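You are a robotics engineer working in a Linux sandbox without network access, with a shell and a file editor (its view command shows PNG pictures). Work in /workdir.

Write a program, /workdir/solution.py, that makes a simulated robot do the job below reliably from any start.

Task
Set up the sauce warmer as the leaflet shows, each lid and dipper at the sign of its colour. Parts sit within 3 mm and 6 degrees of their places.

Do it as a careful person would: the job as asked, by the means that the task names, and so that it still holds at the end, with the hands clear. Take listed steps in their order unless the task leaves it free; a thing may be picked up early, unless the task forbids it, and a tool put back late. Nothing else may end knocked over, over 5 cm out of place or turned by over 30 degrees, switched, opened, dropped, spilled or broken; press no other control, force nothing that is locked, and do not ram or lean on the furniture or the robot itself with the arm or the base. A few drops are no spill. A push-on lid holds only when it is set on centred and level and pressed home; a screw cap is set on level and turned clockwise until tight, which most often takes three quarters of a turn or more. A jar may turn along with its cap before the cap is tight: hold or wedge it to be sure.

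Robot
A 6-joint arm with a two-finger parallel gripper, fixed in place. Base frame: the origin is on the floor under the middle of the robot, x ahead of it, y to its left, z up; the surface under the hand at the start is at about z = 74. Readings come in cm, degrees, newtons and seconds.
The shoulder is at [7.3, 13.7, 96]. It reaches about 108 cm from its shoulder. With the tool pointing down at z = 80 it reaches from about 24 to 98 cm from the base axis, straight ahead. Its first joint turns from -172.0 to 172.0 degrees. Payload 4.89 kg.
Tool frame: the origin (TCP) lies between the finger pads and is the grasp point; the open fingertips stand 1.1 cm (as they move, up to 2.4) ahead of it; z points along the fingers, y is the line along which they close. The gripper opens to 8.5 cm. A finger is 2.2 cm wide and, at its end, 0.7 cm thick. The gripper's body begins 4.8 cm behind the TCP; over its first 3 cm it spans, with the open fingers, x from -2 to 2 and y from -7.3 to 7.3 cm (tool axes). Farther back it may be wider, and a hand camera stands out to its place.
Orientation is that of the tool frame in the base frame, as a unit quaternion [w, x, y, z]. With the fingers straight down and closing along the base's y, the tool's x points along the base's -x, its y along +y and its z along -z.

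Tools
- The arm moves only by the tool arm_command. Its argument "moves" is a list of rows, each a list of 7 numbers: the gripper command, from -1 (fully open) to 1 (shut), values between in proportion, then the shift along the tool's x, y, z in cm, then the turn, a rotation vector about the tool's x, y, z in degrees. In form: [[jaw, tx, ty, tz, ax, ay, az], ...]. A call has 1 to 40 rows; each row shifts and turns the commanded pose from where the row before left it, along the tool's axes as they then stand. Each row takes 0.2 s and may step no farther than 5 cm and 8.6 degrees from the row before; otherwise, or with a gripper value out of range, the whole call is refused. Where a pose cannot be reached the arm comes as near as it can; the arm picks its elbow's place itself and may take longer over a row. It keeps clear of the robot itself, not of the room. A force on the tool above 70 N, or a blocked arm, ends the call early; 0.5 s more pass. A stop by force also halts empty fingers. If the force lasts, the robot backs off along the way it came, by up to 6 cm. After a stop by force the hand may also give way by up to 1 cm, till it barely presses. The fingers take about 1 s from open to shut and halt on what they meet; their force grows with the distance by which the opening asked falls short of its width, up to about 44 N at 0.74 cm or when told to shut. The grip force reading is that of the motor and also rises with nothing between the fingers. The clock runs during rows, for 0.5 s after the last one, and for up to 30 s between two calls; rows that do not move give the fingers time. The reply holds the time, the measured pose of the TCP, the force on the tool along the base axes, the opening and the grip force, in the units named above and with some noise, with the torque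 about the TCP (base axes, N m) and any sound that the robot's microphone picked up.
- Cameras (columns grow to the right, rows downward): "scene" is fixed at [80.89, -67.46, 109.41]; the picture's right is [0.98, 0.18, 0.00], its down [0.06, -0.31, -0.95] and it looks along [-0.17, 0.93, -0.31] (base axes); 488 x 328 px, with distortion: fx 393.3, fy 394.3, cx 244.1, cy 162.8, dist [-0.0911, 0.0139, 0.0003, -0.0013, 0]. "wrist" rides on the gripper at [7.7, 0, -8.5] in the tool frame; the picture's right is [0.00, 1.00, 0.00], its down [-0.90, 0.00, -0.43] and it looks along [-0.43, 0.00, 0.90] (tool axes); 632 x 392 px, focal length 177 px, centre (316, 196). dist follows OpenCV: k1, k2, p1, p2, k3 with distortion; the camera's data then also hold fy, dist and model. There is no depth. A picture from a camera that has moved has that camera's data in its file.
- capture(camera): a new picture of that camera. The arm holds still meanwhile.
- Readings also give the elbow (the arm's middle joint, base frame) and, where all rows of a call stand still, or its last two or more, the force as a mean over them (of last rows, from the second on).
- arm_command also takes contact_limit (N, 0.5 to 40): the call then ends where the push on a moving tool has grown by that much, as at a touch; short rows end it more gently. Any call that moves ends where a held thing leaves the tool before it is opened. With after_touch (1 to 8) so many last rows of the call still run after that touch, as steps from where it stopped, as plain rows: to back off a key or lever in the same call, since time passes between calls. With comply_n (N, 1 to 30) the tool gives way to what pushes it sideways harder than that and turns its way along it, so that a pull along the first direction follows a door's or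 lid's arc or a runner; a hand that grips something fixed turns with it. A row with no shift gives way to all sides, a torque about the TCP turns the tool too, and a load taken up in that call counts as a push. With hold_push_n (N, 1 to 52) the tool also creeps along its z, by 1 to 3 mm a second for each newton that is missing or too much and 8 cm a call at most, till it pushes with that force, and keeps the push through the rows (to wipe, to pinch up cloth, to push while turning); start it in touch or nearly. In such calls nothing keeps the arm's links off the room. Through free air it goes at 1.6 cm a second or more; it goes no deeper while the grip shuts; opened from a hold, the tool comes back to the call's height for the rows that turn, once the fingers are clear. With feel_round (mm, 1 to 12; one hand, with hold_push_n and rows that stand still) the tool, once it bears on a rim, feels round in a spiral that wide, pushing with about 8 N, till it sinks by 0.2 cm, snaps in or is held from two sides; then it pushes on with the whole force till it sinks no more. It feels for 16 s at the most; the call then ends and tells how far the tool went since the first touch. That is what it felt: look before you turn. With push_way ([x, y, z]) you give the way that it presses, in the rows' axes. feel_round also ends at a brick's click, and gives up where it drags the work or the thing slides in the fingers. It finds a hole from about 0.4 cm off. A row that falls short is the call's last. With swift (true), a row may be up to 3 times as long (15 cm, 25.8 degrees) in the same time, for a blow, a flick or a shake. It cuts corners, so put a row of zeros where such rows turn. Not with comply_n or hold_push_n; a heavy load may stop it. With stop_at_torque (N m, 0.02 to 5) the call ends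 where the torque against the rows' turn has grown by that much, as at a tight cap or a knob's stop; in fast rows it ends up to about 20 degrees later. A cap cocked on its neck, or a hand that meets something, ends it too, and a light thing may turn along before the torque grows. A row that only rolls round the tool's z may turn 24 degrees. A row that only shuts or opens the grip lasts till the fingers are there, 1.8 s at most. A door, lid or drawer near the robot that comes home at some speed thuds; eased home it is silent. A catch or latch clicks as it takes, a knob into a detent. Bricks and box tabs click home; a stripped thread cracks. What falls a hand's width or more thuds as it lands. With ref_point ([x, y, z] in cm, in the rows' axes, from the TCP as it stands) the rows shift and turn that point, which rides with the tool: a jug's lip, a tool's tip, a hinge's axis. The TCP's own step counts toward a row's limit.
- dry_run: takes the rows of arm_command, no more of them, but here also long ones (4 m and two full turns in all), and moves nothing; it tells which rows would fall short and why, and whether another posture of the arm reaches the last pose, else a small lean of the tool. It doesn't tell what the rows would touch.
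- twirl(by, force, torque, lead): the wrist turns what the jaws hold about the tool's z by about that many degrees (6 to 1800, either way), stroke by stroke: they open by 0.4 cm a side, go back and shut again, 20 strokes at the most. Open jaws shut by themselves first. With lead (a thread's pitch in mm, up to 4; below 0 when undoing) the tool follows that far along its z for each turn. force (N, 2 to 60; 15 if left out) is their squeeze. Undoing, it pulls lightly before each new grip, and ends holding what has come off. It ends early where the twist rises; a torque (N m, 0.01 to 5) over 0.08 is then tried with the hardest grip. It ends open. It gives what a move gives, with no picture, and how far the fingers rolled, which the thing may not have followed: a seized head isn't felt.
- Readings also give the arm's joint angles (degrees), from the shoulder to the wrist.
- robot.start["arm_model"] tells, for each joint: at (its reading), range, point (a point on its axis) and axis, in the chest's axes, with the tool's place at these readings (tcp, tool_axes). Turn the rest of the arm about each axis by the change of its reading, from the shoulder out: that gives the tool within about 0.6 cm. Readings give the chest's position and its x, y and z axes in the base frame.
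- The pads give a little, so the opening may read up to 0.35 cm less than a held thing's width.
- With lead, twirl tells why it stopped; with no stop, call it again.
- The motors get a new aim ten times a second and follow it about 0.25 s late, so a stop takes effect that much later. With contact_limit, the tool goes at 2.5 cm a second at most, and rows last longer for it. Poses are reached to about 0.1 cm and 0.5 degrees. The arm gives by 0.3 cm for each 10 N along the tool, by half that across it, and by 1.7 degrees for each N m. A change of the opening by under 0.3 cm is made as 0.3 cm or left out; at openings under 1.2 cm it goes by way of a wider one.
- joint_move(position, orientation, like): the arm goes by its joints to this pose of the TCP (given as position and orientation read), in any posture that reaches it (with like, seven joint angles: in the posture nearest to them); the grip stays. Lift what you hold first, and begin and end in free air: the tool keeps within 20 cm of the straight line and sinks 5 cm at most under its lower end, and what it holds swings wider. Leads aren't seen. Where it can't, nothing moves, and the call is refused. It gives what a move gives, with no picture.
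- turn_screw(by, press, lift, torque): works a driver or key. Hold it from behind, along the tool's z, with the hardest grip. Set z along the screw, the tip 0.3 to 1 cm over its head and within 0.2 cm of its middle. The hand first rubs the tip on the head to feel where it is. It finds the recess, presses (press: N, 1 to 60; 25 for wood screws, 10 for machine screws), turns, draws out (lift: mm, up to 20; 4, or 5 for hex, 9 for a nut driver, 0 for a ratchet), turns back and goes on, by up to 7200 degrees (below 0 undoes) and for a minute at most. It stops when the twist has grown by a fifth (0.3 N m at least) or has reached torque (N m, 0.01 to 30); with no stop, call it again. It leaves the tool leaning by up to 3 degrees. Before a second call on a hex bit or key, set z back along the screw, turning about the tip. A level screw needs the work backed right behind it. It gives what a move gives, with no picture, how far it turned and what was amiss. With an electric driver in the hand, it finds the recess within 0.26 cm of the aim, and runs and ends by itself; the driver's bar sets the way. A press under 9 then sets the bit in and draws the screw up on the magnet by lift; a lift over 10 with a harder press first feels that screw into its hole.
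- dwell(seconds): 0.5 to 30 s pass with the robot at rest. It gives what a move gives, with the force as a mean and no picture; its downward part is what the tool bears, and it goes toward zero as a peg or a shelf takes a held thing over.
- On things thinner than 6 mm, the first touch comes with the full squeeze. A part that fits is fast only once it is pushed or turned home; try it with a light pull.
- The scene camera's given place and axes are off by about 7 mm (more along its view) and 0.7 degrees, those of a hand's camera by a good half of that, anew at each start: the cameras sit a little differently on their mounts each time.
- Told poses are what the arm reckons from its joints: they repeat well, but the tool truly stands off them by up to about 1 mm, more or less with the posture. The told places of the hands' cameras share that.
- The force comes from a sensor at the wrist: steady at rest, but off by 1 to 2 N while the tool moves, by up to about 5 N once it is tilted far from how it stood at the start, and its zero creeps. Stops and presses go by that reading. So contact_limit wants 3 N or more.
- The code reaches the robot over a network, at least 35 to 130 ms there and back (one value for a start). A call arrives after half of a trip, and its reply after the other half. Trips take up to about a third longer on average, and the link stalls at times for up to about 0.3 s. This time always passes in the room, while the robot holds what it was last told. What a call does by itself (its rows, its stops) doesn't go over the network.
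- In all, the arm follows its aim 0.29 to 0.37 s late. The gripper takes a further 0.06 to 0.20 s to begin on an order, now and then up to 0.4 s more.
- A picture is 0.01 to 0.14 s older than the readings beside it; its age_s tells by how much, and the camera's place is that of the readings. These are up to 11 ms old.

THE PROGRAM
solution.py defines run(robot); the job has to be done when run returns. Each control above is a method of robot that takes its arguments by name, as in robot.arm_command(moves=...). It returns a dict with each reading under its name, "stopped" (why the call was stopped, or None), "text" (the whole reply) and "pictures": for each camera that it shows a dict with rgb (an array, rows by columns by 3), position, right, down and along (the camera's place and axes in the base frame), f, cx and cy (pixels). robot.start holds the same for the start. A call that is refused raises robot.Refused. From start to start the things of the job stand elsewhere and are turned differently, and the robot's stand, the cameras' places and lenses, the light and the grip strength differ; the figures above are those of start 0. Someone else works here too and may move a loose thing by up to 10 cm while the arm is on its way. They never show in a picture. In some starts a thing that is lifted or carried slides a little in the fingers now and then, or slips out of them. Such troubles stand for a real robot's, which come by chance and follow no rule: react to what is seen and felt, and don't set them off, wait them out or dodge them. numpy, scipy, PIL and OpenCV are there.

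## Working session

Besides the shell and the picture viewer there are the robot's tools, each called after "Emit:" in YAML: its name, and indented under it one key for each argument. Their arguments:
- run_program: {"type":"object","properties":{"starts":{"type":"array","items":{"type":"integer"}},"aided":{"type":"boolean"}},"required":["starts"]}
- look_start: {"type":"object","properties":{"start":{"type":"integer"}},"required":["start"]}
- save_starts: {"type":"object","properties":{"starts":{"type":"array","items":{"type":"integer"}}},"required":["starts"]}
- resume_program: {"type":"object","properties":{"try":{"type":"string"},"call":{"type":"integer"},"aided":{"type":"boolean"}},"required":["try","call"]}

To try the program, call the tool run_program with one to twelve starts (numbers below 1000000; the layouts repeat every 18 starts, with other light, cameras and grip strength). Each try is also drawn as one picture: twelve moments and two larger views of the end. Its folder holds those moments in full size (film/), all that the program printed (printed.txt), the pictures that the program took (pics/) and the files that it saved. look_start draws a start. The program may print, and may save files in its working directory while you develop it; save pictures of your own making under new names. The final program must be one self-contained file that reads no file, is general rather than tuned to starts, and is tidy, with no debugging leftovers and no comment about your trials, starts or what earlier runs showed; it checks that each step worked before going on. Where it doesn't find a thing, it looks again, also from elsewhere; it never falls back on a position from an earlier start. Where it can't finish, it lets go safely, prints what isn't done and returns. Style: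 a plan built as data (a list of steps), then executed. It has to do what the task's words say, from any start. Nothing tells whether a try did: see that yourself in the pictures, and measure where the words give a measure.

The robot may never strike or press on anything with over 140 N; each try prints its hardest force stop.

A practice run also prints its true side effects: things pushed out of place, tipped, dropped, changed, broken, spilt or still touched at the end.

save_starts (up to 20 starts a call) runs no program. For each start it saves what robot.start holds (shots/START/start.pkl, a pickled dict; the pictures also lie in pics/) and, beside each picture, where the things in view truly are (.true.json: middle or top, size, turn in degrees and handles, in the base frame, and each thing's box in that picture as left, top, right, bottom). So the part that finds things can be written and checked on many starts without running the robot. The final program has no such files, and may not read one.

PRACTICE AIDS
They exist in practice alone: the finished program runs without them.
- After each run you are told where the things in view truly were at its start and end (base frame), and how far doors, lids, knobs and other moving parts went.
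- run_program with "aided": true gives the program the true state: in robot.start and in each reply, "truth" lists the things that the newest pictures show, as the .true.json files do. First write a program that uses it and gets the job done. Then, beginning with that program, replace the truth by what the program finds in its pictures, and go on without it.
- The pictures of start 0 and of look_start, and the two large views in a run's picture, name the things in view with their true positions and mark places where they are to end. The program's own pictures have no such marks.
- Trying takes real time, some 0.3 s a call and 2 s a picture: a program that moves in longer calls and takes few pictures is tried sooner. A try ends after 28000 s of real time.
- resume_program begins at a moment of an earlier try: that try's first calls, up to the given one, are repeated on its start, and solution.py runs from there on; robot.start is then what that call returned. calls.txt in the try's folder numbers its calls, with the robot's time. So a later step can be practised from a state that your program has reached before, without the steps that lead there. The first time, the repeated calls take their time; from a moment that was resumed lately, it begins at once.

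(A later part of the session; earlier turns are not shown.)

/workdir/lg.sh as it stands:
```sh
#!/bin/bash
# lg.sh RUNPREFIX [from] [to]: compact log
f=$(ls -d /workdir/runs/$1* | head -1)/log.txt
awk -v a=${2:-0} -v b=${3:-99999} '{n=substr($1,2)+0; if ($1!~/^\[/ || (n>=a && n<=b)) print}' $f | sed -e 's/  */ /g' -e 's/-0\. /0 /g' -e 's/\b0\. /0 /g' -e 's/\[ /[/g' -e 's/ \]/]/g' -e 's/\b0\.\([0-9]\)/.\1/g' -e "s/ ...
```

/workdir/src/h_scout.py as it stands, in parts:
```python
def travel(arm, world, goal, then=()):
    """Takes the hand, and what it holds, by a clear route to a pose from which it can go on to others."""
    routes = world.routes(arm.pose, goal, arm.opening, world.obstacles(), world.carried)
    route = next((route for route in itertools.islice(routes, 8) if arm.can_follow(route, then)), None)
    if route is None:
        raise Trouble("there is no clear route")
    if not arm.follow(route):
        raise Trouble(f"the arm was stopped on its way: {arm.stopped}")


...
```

```bash
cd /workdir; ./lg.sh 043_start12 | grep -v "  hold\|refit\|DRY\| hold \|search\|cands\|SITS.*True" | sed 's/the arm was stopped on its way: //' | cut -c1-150
```

```text
[51] board [52.76 30.35 75.27] -44.2 mount [-.24 -.23 -.14] [.12 .32 .18] base [57.29 35.01 75.27] [0 0 0.]
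[51] left panel: pick at [20.8 -2. 4.6] tilt 0 cost .3 w0.5 lean 0/0 clr 1.5/3.0 hid .0
[65] home True [-.01 -.07 .08] stopped
[68] right panel: pick at [20.8 10.8 4.6] tilt 0 cost .9 w0.5 lean 0/0 clr .8/3.0 hid .0
[78] INJECT right panel [14. 5.5 16.4]
[79] TROUBLE test drop [14. 5.6 16.4]
[102] examine panel True e0.67 c1.0 s1.4 [-.02 -.01 .03] [.2 .5 .2] 
[102] found again panel [14. 5.6 12.1] -> [16.5 8. 2.8] tilt 53
[121] TROUBLE no grasp is clear [5.2 3.6 19.5]
[142] examine panel True e0.68 c1.0 s1.4 [-.03 .02 -.01] [-.1 -.2 -.1] 
[142] found again panel [16.5 8. 2.8] -> [16.5 8. 2.8] tilt 53
[142] QUIT right panel no grasp is clear
[142] yellow dipper: pick at [25.7 14.3 6.9] tilt 0 cost .3 w1.6 lean 0/0 clr 2.6/3.0 hid .0
[150] SLID w1.61 e0.53 c1.0 s0.3 [-.23 -.13 .02] [.5 -1. -.4] | true [.18 -.07 -.12] tilt 1
[152] INJECT yellow dipper [12.5 14.3 21.6]
[153] TROUBLE test drop [12.5 14.3 21.6]
[176] examine yellow dipper True e0.57 c1.0 s1.7 [-.29 -.02 .07] [1.1 -4.7 -24.3] | true [-.11 -.23 -.3] tilt 39
[176] found again yellow dipper [13.7 13.7 15.4] -> [16.7 21.8 5.3] tilt 39
[195] yellow dipper: pick at [16.7 21.8 5.3] tilt 39 cost 1.1 w3.6 lean 1/1 clr 1.1/2.9 hid .0
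[218] examine yellow dipper True e0.66 c1.0 s1.7 [1.19 4.5 -.41] [-35.5 4.1 -46.4] | true [-.01 -.12 -.28] tilt 73
[218] yellow dipper: pick at [.3 -7.2 3.5] tilt 73 cost 2.4 w3.6 lean 13/13 clr 1.2/2.1 hid .0
[232] no slide after all
[244] examine yellow dipper True e0.67 c1.0 s1.8 [-.15 1.64 .1] [-15.4 .2 5.8] | true [.09 -.06 -.27] tilt 88
[244] yellow dipper: pick at [2.8 -9.5 1.9] tilt 88 cost 4.0 w3.6 lean 48/40 clr .9/.9 hid .0
[254] SLID w3.60 e0.75 c1.0 s0.2 [-.51 -.01 .53] [-.1 14.6 .1] | true [-.07 .13 2.14] tilt 88
[262] TROUBLE there is no clear route [4.5 -12.9 8.5]
[263] TROUBLE as it is held, it cannot be put down there [4.5 -12.9 8.5]
[278] examine yellow dipper True e0.69 c1.0 s1.7 [-.59 7.68 -4.18] [-74.4 -21.1 -26.2] | true [.02 -.14 -.26] tilt 77
[278] yellow dipper: pick at [-2.4 -4.5 3.1] tilt 76 cost 3.4 w3.6 lean 36/40 clr 1.0/.9 hid .0
[293] SLID w3.57 e0.62 c1.0 s0.3 [-.07 .04 -.11] [-.4 .5 -.3] | true [-.1 -.27 -.18] tilt 1
[305] examine yellow dipper True e0.49 c1.0 s1.4 [-.22 -.1 -.04] [-.2 -.1 -6.4] | true [.18 -.16 -.23] tilt 0
[305] yellow dipper: pick at [2.8 -9.9 7.] tilt 0 cost .3 w1.2 lean 0/0 clr 3.0/3.0 hid .0
[323] home True [.09 .02 -.05] stopped
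[326] green dipper: pick at [28.9 -.9 6.9] tilt 0 cost .1 w1.2 lean 0/0 clr 2.3/3.0 hid .0
[336] INJECT green dipper [20.2 4.7 20.1]
[337] TROUBLE test drop [20.2 4.7 20.1]
[360] examine green dipper True e0.68 c1.0 s1.6 [.04 .09 .04] [.2 .1 1.5] | true [-.12 -.1 -.08] tilt 88
[360] found again green dipper [20.1 3.4 13.9] -> [25.1 9.8 1.7] tilt 89
[379] green dipper: pick at [25.1 9.8 1.7] tilt 89 cost 3.8 w3.0 lean 6/6 clr 1.5/2.7 hid .0
[393] SLID w2.97 e0.71 c1.0 s0.5 [.12 .02 -.03] [-.4 2.9 -.3] | true [.01 0 -.17] tilt 89
[405] examine green dipper True e0.76 c1.0 s1.7 [.01 -.04 .01] [.1 .1 -3.7] | true [-.09 -.1 -.17] tilt 88
[405] green dipper: pick at [3. -10. 1.8] tilt 89 cost 4.0 w3.6 lean 49/40 clr .8/.9 hid .0
[415] SLID w3.60 e0.75 c1.0 s0.2 [-.42 -.02 .22] [.3 .8 .2] | true [-.01 -.04 .4] tilt 88
[420] SLID w3.60 e0.65 c1.0 s0.2 [.07 -.01 -.21] [.1 4.8 .2] | true [.64 -.49 -.05] tilt 2
[432] examine green dipper False e0.02 c0.0 s1.5 [0 0 0.] [0 0 0.] | true [-7.59 3.97 -5.37] tilt 88
[432] TROUBLE it did not stay as it was put down [5.1 -9.5 22.8]
[453] examine green dipper True e0.68 c1.0 s1.7 [-.04 -.02 0] [.2 .2 -.3] | true [.04 -.02 -.26] tilt 88
[453] found again green dipper [3. -9.9 7.] -> [-4.6 -5.9 1.9] tilt 88
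[453] green dipper: pick at [-4.6 -5.9 1.9] tilt 88 cost 4.6 w3.6 lean 38/50 clr .8/.8 hid .0
[466] SLID w3.60 e0.51 c1.0 s0.2 [-.09 .03 -.12] [-.3 .9 -.4] | true [-.14 .37 -.24] tilt 3
[478] examine green dipper True e0.57 c1.0 s1.4 [-.18 .31 -.06] [-.1 0 -5.7] | true [.19 -.04 -.23] tilt 0
[478] green dipper: pick at [2.7 -9.8 7.] tilt 0 cost .2 w1.6 lean 0/0 clr 3.0/3.0 hid .0
[494] home True [-.04 .01 .02] stopped
[497] red dipper: pick at [29.2 6.4 6.9] tilt 0 cost .1 w1.6 lean 0/0 clr 3.0/3.0 hid .0
[507] INJECT red dipper [14.7 12.6 21.6]
[508] TROUBLE test drop [14.7 12.6 21.6]
[531] examine red dipper True e0.69 c1.0 s1.8 [.07 .01 -.03] [-.7 .6 4.] | true [.05 -.05 -.28] tilt 93
[531] found again red dipper [14.8 11.2 15.4] -> [27.3 19.8 1.3] tilt 94
[550] red dipper: pick at [27.3 19.8 1.3] tilt 94 cost 4.0 w3.6 lean 11/11 clr .5/3.0 hid .0
[573] examine red dipper True e0.60 c1.0 s1.8 [-.17 .37 -.33] [5.2 -1.2 -6.1] | true [.18 -.14 -.2] tilt 88
[573] red dipper: pick at [2.6 -10.2 1.8] tilt 89 cost 4.9 w3.6 lean 49/40 clr .6/.9 hid .0
[586] SLID w3.60 e0.55 c1.0 s0.2 [-.16 0 -.1] [-.1 .1 .3] | true [.07 .03 -.23] tilt 2
[598] examine red dipper True e0.51 c1.0 s1.5 [.15 .41 -.08] [-.2 .3 11.3] | true [-.16 -.02 -.23] tilt 0
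[598] red dipper: pick at [3.4 -9.9 7.] tilt 0 cost .1 w1.2 lean 0/0 clr 3.0/3.0 hid .0
[611] SLID w1.19 e0.61 c1.0 s0.3 [-.33 .06 1.3] [-.3 -1.5 -.3] | true [.36 -.01 1.06] tilt 1
[614] home True [.07 .03 -.12] stopped
[626] examine red dipper True e0.58 c1.0 s1.6 [-4.67 1.93 -6.66] [-24.3 -107.3 -13.4] | true [.1 .01 -.17] tilt 111 inbase [4.38 8.56 2.2]
[626] SITS red dipper False [-4.65 1.93 -6.66] [-24.4 -107.3 -13.5] | true [.1 .01 -.17] tilt 111 inbase [4.38 8.56 2.2]
[626] red dipper: pick at [4.3 15. 2.1] tilt 110 cost 4.4 w3.6 lean 5/5 clr .4/3.0 hid .0
[649] examine red dipper True e0.70 c1.0 s1.9 [-1.36 4.85 -.54] [22.1 12.2 147.6] | true [-.04 -.16 -.11] tilt 90
[649] red dipper: pick at [2.9 -5. 1.5] tilt 92 cost 6.6 w3.0 lean 29/29 clr .4/2.1 hid .0
[662] SLID w3.01 e0.57 c1.0 s0.6 [0 .02 .04] [-.3 -3.2 .8] | true [.06 -.29 -.2] tilt 91
[674] examine red dipper True e0.66 c1.0 s1.9 [-.07 .15 -.03] [.7 1.3 0] | true [0 -.12 -.12] tilt 90
[674] red dipper: pick at [3. -10.1 1.5] tilt 92 cost 4.4 w3.6 lean 52/40 clr .7/.9 hid .0
[687] SLID w3.43 e0.65 c1.0 s0.2 [.13 -.06 -.15] [.2 6.8 1.] | true [.39 -.39 .02] tilt 3
[699] examine red dipper False e0.05 c0.0 s1.4 [0 0 0.] [0 0 -0.] | true [-8.62 2.83 -5.36] tilt 88
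[699] TROUBLE it did not stay as it was put down [5.2 -9.6 22.8]
[720] examine red dipper True e0.69 c1.0 s1.7 [-.04 -.01 .03] [.9 -.2 -1.1] | true [.02 -.01 -.2] tilt 88
[720] found again red dipper [3. -10. 7.] -> [-5.6 -7.2 1.8] tilt 88
[720] red dipper: pick at [-5.6 -7.2 1.8] tilt 88 cost 4.3 w3.6 lean 48/40 clr .7/.9 hid .0
[733] SLID w3.60 e0.63 c1.0 s0.2 [-.09 0 -.15] [0 .6 0] | true [-.12 .16 -.31] tilt 1
[745] examine red dipper True e0.55 c1.0 s1.4 [-.24 .54 -.13] [-.3 .1 -7.1] | true [.2 .03 -.23] tilt 0
[745] red dipper: pick at [29.6 8.4 6.9] tilt 0 cost .1 w1.2 lean 0/0 clr 3.0/3.0 hid .0
[755] SLID w1.19 e0.62 c1.0 s0.3 [-.74 .05 1.34] [-.3 -3.1 -.2] | true [.48 .1 1.15] tilt 0
[762] home True [.03 -.07 -.22] stopped
[774] examine red dipper True e0.56 c1.0 s1.6 [-5.05 1.27 -4.42] [-12.4 -85.3 -9.8] | true [0 .03 .3] tilt 81 inbase [3.87 7.93 4.9]
[774] SITS red dipper False [-5.06 1.3 -4.42] [-12.5 -85.3 -9.8] | true [0 .03 .3] tilt 81 inbase [3.87 7.93 4.9]
[774] red dipper: pick at [3.9 14.3 4.3] tilt 86 cost 3.5 w3.6 lean 5/4 clr .5/2.2 hid .0
[784] SLID w3.53 e0.63 c1.0 s0.4 [-.23 -.02 .13] [1.6 -6. -.7] | true [.05 -.01 -.47] tilt 82
[799] examine red dipper True e0.62 c1.0 s1.9 [-.57 -.06 -.13] [-.8 -6.2 23.9] | true [-.08 .05 -.12] tilt 90
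[799] red dipper: pick at [3.1 -10. 1.6] tilt 92 cost 5.0 w3.6 lean 52/40 clr .5/.9 hid .0
[812] SLID w3.43 e0.71 c1.0 s0.2 [-.19 .02 -.07] [-.1 -1.8 .2] | true [-.17 .09 -.17] tilt 3
[824] examine red dipper True e0.56 c1.0 s1.5 [-.38 .27 .04] [-.2 .2 -3.7] | true [.21 -.01 -.23] tilt 0
[824] red dipper: pick at [29.5 8.1 6.9] tilt 0 cost .1 w1.2 lean 0/0 clr 3.0/3.0 hid .0
[834] SLID w1.19 e0.58 c1.0 s0.3 [-.82 .03 1.27] [-.2 -3.8 -.5] | true [.41 .1 1.07] tilt 1
[841] home True [-.01 .05 -.17] stopped
[853] examine red dipper True e0.64 c1.0 s1.6 [-3.76 3.12 -6.77] [-33. -107.5 -28.8] | true [.02 -.12 -.05] tilt 111 inbase [5.17 9.61 2.2]
[853] SITS red dipper False [-3.78 3.15 -6.77] [-33.1 -107.4 -28.9] | true [.02 -.12 -.05] tilt 111 inbase [5.17 9.61 2.2]
[853] red dipper: pick at [5.2 16.2 2.] tilt 111 cost 5.2 w3.6 lean 7/7 clr .3/3.0 hid .0
[876] examine red dipper True e0.67 c1.0 s1.7 [-1.49 2.8 -.69] [15.4 18.9 99.5] | true [-.12 -.09 -.24] tilt 88
[876] red dipper: pick at [5.9 -8.6 1.9] tilt 89 cost 4.9 w3.6 lean 49/40 clr .6/.9 hid .0
[886] SLID w3.60 e0.77 c1.0 s0.2 [-.45 -.12 .59] [1.4 13. .4] | true [-.08 .21 1.99] tilt 88
[894] TROUBLE there is no clear route [8.6 -11.3 8.5]
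[895] TROUBLE as it is held, it cannot be put down there [8.6 -11.3 8.5]
[900] SLID w3.60 e0.73 c1.0 s0.2 [.04 -.02 -.13] [.3 2.6 0] | true [1.3 -1.7 -.26] tilt 13
[912] examine red dipper True e0.58 c1.0 s1.7 [2.06 8.38 -5.22] [-69.9 69.5 81.2] | true [-.01 -.13 -.14] tilt 86
[912] red dipper: pick at [-.8 -2.3 2.1] tilt 88 cost 4.6 w3.6 lean 19/19 clr .5/1.4 hid .0
[928] SLID w3.60 e0.59 c1.0 s0.6 [.03 .01 -.32] [-.1 -1.8 .1] | true [-.06 .01 -.27] tilt 87
[940] examine red dipper True e0.65 c1.0 s1.8 [.97 .43 -.01] [0 5.7 -20.2] | true [.02 -.13 -.04] tilt 92
[942] END 2265s real, cpu 753s, clock 2247.4
```

```bash
cd /workdir && ls && wc -l src/* && cat inject.txt
```

```text
__pycache__
ba.py
build.sh
dev.py
e1.py
e2.py
e3.py
e4.py
e5.py
ed.py
explib.py
fitshape.py
fs2.py
fs3.py
fs4.py
head.py
inject.txt
lg.sh
lint.py
maxtrouble.txt
mm.py
mont.py
mont2.py
ortho.py
pic.py
pics
plot.py
runs
shots
show.py
solution.py
src
src_bak_025
src_bak_030
src_bak_031
src_bak_033
src_bak_036
src_bak_038
src_bak_039pre
src_bak_040
st.py
start0
sv
t1.py
t10.py
t11.py
t12.py
t13.py
t14.py
t15.py
t16.py
t17.py
t18.py
t19.py
t2.py
t20.py
t21.py
t22.py
t23.py
t24.py
t25.py
t26.py
t27.py
t3.py
t30.py
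t31.py
t32.py
t33.py
t34.py
t35.py
t36.py
t37.py
t38.py
t39.py
t4.py
t40.py
t41.py
t42.py
t43.py
t44.py
t45.py
t46.py
t47.py
t48.py
t49.py
t5.py
t50.py
t51.py
t52.py
t53.py
t54.py
t55.py
t56.py
t57.py
t58.py
t59.py
t6.py
t60.py
t61.py
t7.py
t8.py
t9.py
up.py
v
   259 src/a_geometry.py
   323 src/b_parts.py
    53 src/c_gripper.py
   161 src/d_vision.py
   348 src/e_search.py
   144 src/f_arm.py
   353 src/g_world.py
   212 src/h_scout.py
   295 src/m_worker.py
    31 src/p_plan.py
    11 src/r_run.py
    28 src/t_survey.py
   167 src/x_debug.py
    15 src/y_exp.py
  2400 total
{"p":{"panel":0.5,"pot":1,"lid":1,"dipper":1,"sign":1},"n":1,"skip":["candle"],"seed":3,"at":[0.1,1.0]}
```

```bash
cd /workdir && cat src/m_worker.py
```

```text
# ---------------------------------------------------------------------------------- handling

SQUEEZE = 0.8       # the fingers are told to close this much farther than the part is wide
ATTEMPTS = 16
TOLERANCE = (0.35, 6.0)     # a part seen farther off its place is taken and put in again


class Worker:
    """Carries out the steps of a plan."""

    def __init__(self, robot, plan):
        self.arm, self.plan = Arm(robot), plan
        self.world = World(self.arm.links)
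        self.scout = Scout(self.arm, self.world)

    def part_at(self, step):
        """The thing that sits at a step's place, or None."""
        return next((thing for thing in self.world.things
                     if thing.place is not None and not thing.lost and gap(thing.place, step.place)[0] < 0.01), None)

    def carriers(self, step):
        return [self.part_at(other) for other in self.plan if other.name in step.onto and self.part_at(other)]

    def undone(self):
        return list(itertools.filterfalse(self.part_at, self.plan))

    def go_to_work(self, ready, *then):
        """Takes the hand to where it is ready to go on to some poses; a retry will shun the last of them."""
        self.world.shunned.append(then[-1])
        travel(self.arm, self.world, ready, then)

    def tool_for(self, pose, over=0.0):
        """The tool's pose that holds the load some way over a pose."""
        return raised(pose @ self.world.grasp.tool, over)

    def holds(self):
        """Whether something keeps the fingers from closing as far as they are told to."""
        return self.arm.opening > max(self.world.grasp.width - SQUEEZE, 0) + 0.15

    def pick(self, transfer):
        """Goes to a part, looks at it from near by, grips it and lifts it."""
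        arm, world, thing, grasp = self.arm, self.world, transfer.thing, transfer.grasp
        thing.pose = transfer.source
        arm.set_opening(grasp.opening)
        far, beside, tool = way_in(thing.pose, grasp)
        self.go_to_work(far, beside, *way_out(thing.kind.shape, thing.pose, grasp)[::-1], thing.pose @ grasp.tool)
        self.scout.confirm(thing, arm.look())
        far, beside, tool = way_in(thing.pose, grasp)
        over = TOUCH * grasp.grounded
        if not arm.glide((raised(far, over), 0.5), (raised(beside, over), 0.4), (raised(tool, over), 0.3),
                         contact_limit=8):
            arm.glide((far, 1))
            raise Missing([thing], "the fingers met something")
        if grasp.grounded:
            arm.glide((raised(tool, -0.8), 0.1), contact_limit=3)
        arm.set_opening(grasp.width - SQUEEZE)
        world.things.remove(thing)
        world.load, world.grasp = thing, grasp
        thing.place = None
        if not self.holds() or arm.opening > grasp.width + 0.4:
            self.release()
            raise Missing([thing], "the fingers did not close on it as they should")
        arm.glide(*[(pose, 0.5) for pose in world.way_up(thing.pose @ grasp.first, thing.pose)])
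        self.check_hold(fresh=True)

    def glance(self):
        world = self.world
        if not self.holds():
            raise Trouble("it slipped out of the fingers")
        return Glance(world.grasp.profile or world.load.kind.shape, self.arm.look(), self.arm.pose, world.bodies())

    def check_hold(self, fresh=False):
        """Sees how the part now sits in the fingers; gives the view.

        The edges behind a part can mislead, so a slide counts only if a second view bears it out.
        """
        arm, world = self.arm, self.world
        held, glance = world.carried[1], self.glance()
        if world.grasp.wedging:
            held = glance.fit(held, give=(0.5, 0.5, 0.5, 5, 5, 5), reaches=(10, 8, 6, 4, 3, 2, 1.5, 1.2))
        else:
            held = glance.fit(held, (0.1, 0.07, 0.02, 1.5, 1.5, 1.5)) if fresh else held
            first, slides = glance, glance.slides(held)
            if likeliest_hold(held, slides, [first]) is not held:
                arm.glide((raised(arm.pose, 1.5), 0.5))
                glance = self.glance()
                held = likeliest_hold(held, slides + glance.slides(held), [first, glance])
        if glance.match(held).edges < 0.15 and world.load.kind.steady:
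            raise BadHold("it is not to be seen in the fingers")
        world.grasp = dataclasses.replace(world.grasp, tool=inverse(held))
        glance.view.carried = [(world.load.kind.shape, arm.pose @ held)]
        return glance.view

    def release(self):
        """Opens the fingers and draws the hand back."""
        arm, world = self.arm, self.world
        world.load.pose = arm.pose @ inverse(world.grasp.tool)
        world.things.append(world.load)
        world.load = None
        arm.set_opening(world.grasp.opening)
        arm.glide((arm.pose @ shift(0, 0, -2), 0.4), (arm.pose @ shift(0, 0, -BACK_OFF), 1.5))

    def seat(self, step):
        """The step's place, shifted and turned as far as the parts that carry it force it off."""
        base, pose = self.scout.base.pose, self.scout.base.pose @ step.place
        due, found = [], []
        for carrier in self.carriers(step):
            anchor = np.clip((inverse(carrier.place) @ step.place)[:3, 3], *carrier.kind.shape.bounds)
            due.append(moved(base @ carrier.place, anchor) * (1, 1, 0))
            found.append(moved(carrier.pose, anchor) * (1, 1, 0))
        if not due:
            return pose
        off = np.mean(found, 0) - np.mean(due, 0)
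        return nudged(pose, unit(off) * max(norm(off) - self.scout.kinds[step.kind].play, 0),
                      swing(due[-1] - due[0], found[-1] - found[0]))

    def choose_goal(self, goals):
        best = self.world.best_goal(self.world.load, self.world.grasp, goals, self.arm.pose)
        if best is None:
            raise BadHold("as it is held, it cannot be put down there")
        return best[1]

    def aim(self, step, turned):
        """The part's goal, as a view shows both the part and its seat."""
        view = self.check_hold()
        self.scout.confirm(self.scout.base, view)
        for carrier in self.carriers(step):
            self.scout.refit(carrier, [view])
        return self.seat(step) @ turned

    def line_up(self, step, turned):
        """Brings the part just over its seat; gives its goal."""
        kind = self.world.load.kind
        self.arm.glide((self.tool_for(self.aim(step, turned), kind.entry + HOVER / 2), 0.5))
        goal = self.aim(step, turned)
        foot = kind.shape.outline[kind.shape.outline[:, 2] < 0.01]
        self.arm.settle(self.tool_for(goal, kind.entry + HOVER / 2), moved(self.world.carried[1], foot))
        return goal

    def lower(self, goal):
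        """Lowers the part until it touches, or as far as the fingers have room."""
        depth = (self.tool_for(goal, self.world.load.kind.drop or -0.4) - self.arm.pose)[2, 3]
        self.arm.glide((raised(self.arm.pose, depth), 0.12), contact_limit=4)

    def is_home(self, goal):
        """Whether the part in the hand is down in its seat, by the arm's own reckoning."""
        kind = self.world.load.kind
        x, y, z = (self.arm.pose @ self.world.carried[1] - goal)[:3, 3]
        return np.hypot(x, y) < 0.4 and -0.5 < z - kind.drop < min(0.55 * kind.entry, 0.45)

    def insert(self, step):
        """Carries the part to the step's place, lowers it into its seat and lets it go."""
        arm, thing, kind = self.arm, self.world.load, self.world.load.kind
        goal = self.choose_goal(kind.equivalents(self.seat(step)))
        turned = inverse(self.seat(step)) @ goal
        self.go_to_work(self.tool_for(goal, kind.entry + 2 * HOVER), self.tool_for(goal))
        for attempt in range(4):
            goal = self.line_up(step, turned)
            self.lower(goal)
            if attempt and not self.is_home(goal):
                arm.follow([arm.pose] * 3, hold_push_n=8, feel_round=3, push_way=(-Z @ arm.pose[:3, :3]).tolist())
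                self.check_hold()
            elif not (arm.stopped or kind.drop):
                self.check_hold()
            if self.is_home(goal):
                self.release()
                thing.pose, thing.place = goal, step.place @ turned
                self.world.shunned.clear()
                return
            arm.glide((raised(arm.pose, (self.tool_for(goal, kind.entry + HOVER) - arm.pose)[2, 3]), 0.3))
        raise BadHold("it does not go into its seat")

    def set_down(self, goal):
        """Carries the part to a free spot, lowers it until it touches and leaves it there."""
        arm, thing = self.arm, self.world.load
        self.go_to_work(self.tool_for(goal, 2 * HOVER), self.tool_for(goal))
        with contextlib.suppress(BadHold):
            self.check_hold()
        arm.glide((self.tool_for(goal, HOVER), 0.5), (self.tool_for(goal, -HOVER), 0.12), contact_limit=4)
        self.release()
        self.scout.examine(thing, thing.pose, [])
        if thing.lost:
            raise Missing([thing], "it did not stay as it was put down")

    def put_aside(self):
        """Leaves the part in the hand at a free spot, upright if it can be."""
        world, thing = self.world, self.world.load
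        for turn, spot in itertools.product([0 * X, *thing.kind.tumbles], world.free_spots(thing)):
            goals = [tipped(thing.kind.shape, rest, world.grasp) for rest in world.resting_poses(thing, turn, spot)]
            if best := world.best_goal(thing, world.grasp, goals, self.arm.pose):
                return self.set_down(best[1])
        raise Trouble("there is no spot to put it down")

    def is_at(self, thing, place):
        off, middle = inverse(self.scout.base.pose @ place) @ thing.pose, thing.kind.shape.middle
        turn = norm(spin_of(off)) if thing.kind.symmetry else angle_between(off[:3, 2], Z)
        return norm(moved(off, middle) - middle) < TOLERANCE[0] and turn < TOLERANCE[1]

    def check_seat(self, thing, views):
        """A part counts as seated only while views, or in doubt nearer ones, show it in its place."""
        if not (self.scout.refit(thing, views, (0.1, 0.1, 0.05, 1, 1, 3)) and self.is_at(thing, thing.place)):
            self.scout.examine(thing, thing.pose, [])
        if not self.is_at(thing, thing.place):
            thing.place = None

    def fetch(self, step):
        """Picks up a part for the step or, if no grasp would bring it there well, moves it to where one will.

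        A part that lies loose on the warmer or against it would be in the way of others, so it goes first.
        """
        world, kind, base = self.world, self.scout.kinds[step.kind], self.scout.base
        things = [thing for thing in world.things if thing.kind is kind and thing.place is None]
        things = [thing for thing in things
                  if overlaps(kind.shape, thing.pose, [(base.kind.shape, base.pose)], [], depth=-0.6)][:1] or things
        goals = kind.equivalents(self.seat(step))
        transfer = world.next_move(things, goals, self.arm.pose)
        if transfer is None:
            raise Missing(things, "no grasp is clear")
        self.pick(transfer)
        if not any(transfer.goal is goal for goal in goals):
            self.set_down(transfer.goal)

    def attempt(self, step):
        if self.world.load:
            self.check_hold()
        else:
            self.fetch(step)
        if self.world.load:
            self.insert(step)
            view = self.arm.look()
            self.scout.refit(self.scout.base, [view])
            self.check_seat(self.part_at(step), [view])

    def inspect(self):
        """Looks at the warmer from all round, and checks every part that is not under another."""
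        scout, spot = self.scout, moved(inverse(self.world.board), self.scout.base.middle)
        views = [view for turn in (0, -60, -120, 180, 120, 60) for view in scout.look_at(spot, 27, turn, 25)]
        scout.refit(scout.base, views)
        done = list(filter(self.part_at, self.plan))
        for step in done:
            if not any(step.name in other.onto + other.over for other in done):
                self.check_seat(self.part_at(step), views)

    def find(self, thing):
        """Finds a lost thing again. It may have stayed in, or fallen into, a seat or a stand for its kind."""
        places = [step.place for step in self.undone() if step.kind == thing.kind.name]
        stands = [pose for shape, pose in self.world.stands.values() if shape is thing.kind.stand]
        self.scout.find_again(thing, [self.scout.base.pose @ place for place in places] + stands)
        thing.place = next((turned for place in places for turned in thing.kind.equivalents(place)
                            if self.is_at(thing, turned)), None)

    def recover(self, trouble):
        """Gets rid of a bad hold, and finds again what is no longer where it was."""
        world, load = self.world, self.world.load
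        for thing in getattr(trouble, "things", []):
            thing.lost = True
        if load and not self.holds():
            self.release()
            load.lost = True
            self.find(load)
            self.inspect()
        elif load and isinstance(trouble, BadHold) and not world.grasp.wedging:
            self.put_aside()
        for thing in world.things * 2:
            if thing.lost:
                self.find(thing)

    def build(self):
        """Does the steps in their order, going back to any whose part has left its place."""
        attempts, step, trouble = collections.Counter(), self.plan[0], None
        while self.undone() and attempts[step] < ATTEMPTS:
            try:
                self.recover(trouble)
                trouble = None
                if self.undone():
                    step = step if self.world.load else self.undone()[0]
                    self.attempt(step)
                if not self.undone():
                    self.inspect()
            except Trouble as error:
                print(f"{step.name}: {error}")
                trouble = error
            attempts[step] += trouble.weight if trouble else 1

    def withdraw(self):
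        """Leaves what is still in the hand on the board, and takes the hand up and clear."""
        with contextlib.suppress(Trouble):
            if self.world.load and self.holds():
                self.put_aside()
        if not self.world.load or not self.holds():
            self.arm.set_opening(FULL_OPENING)
        rise = max(self.world.board[2, 3] + 30 - self.arm.pose[2, 3], 0)
        self.arm.glide((self.world.above(self.arm.pose, self.arm.pose[2, 3] + rise), 3))
```

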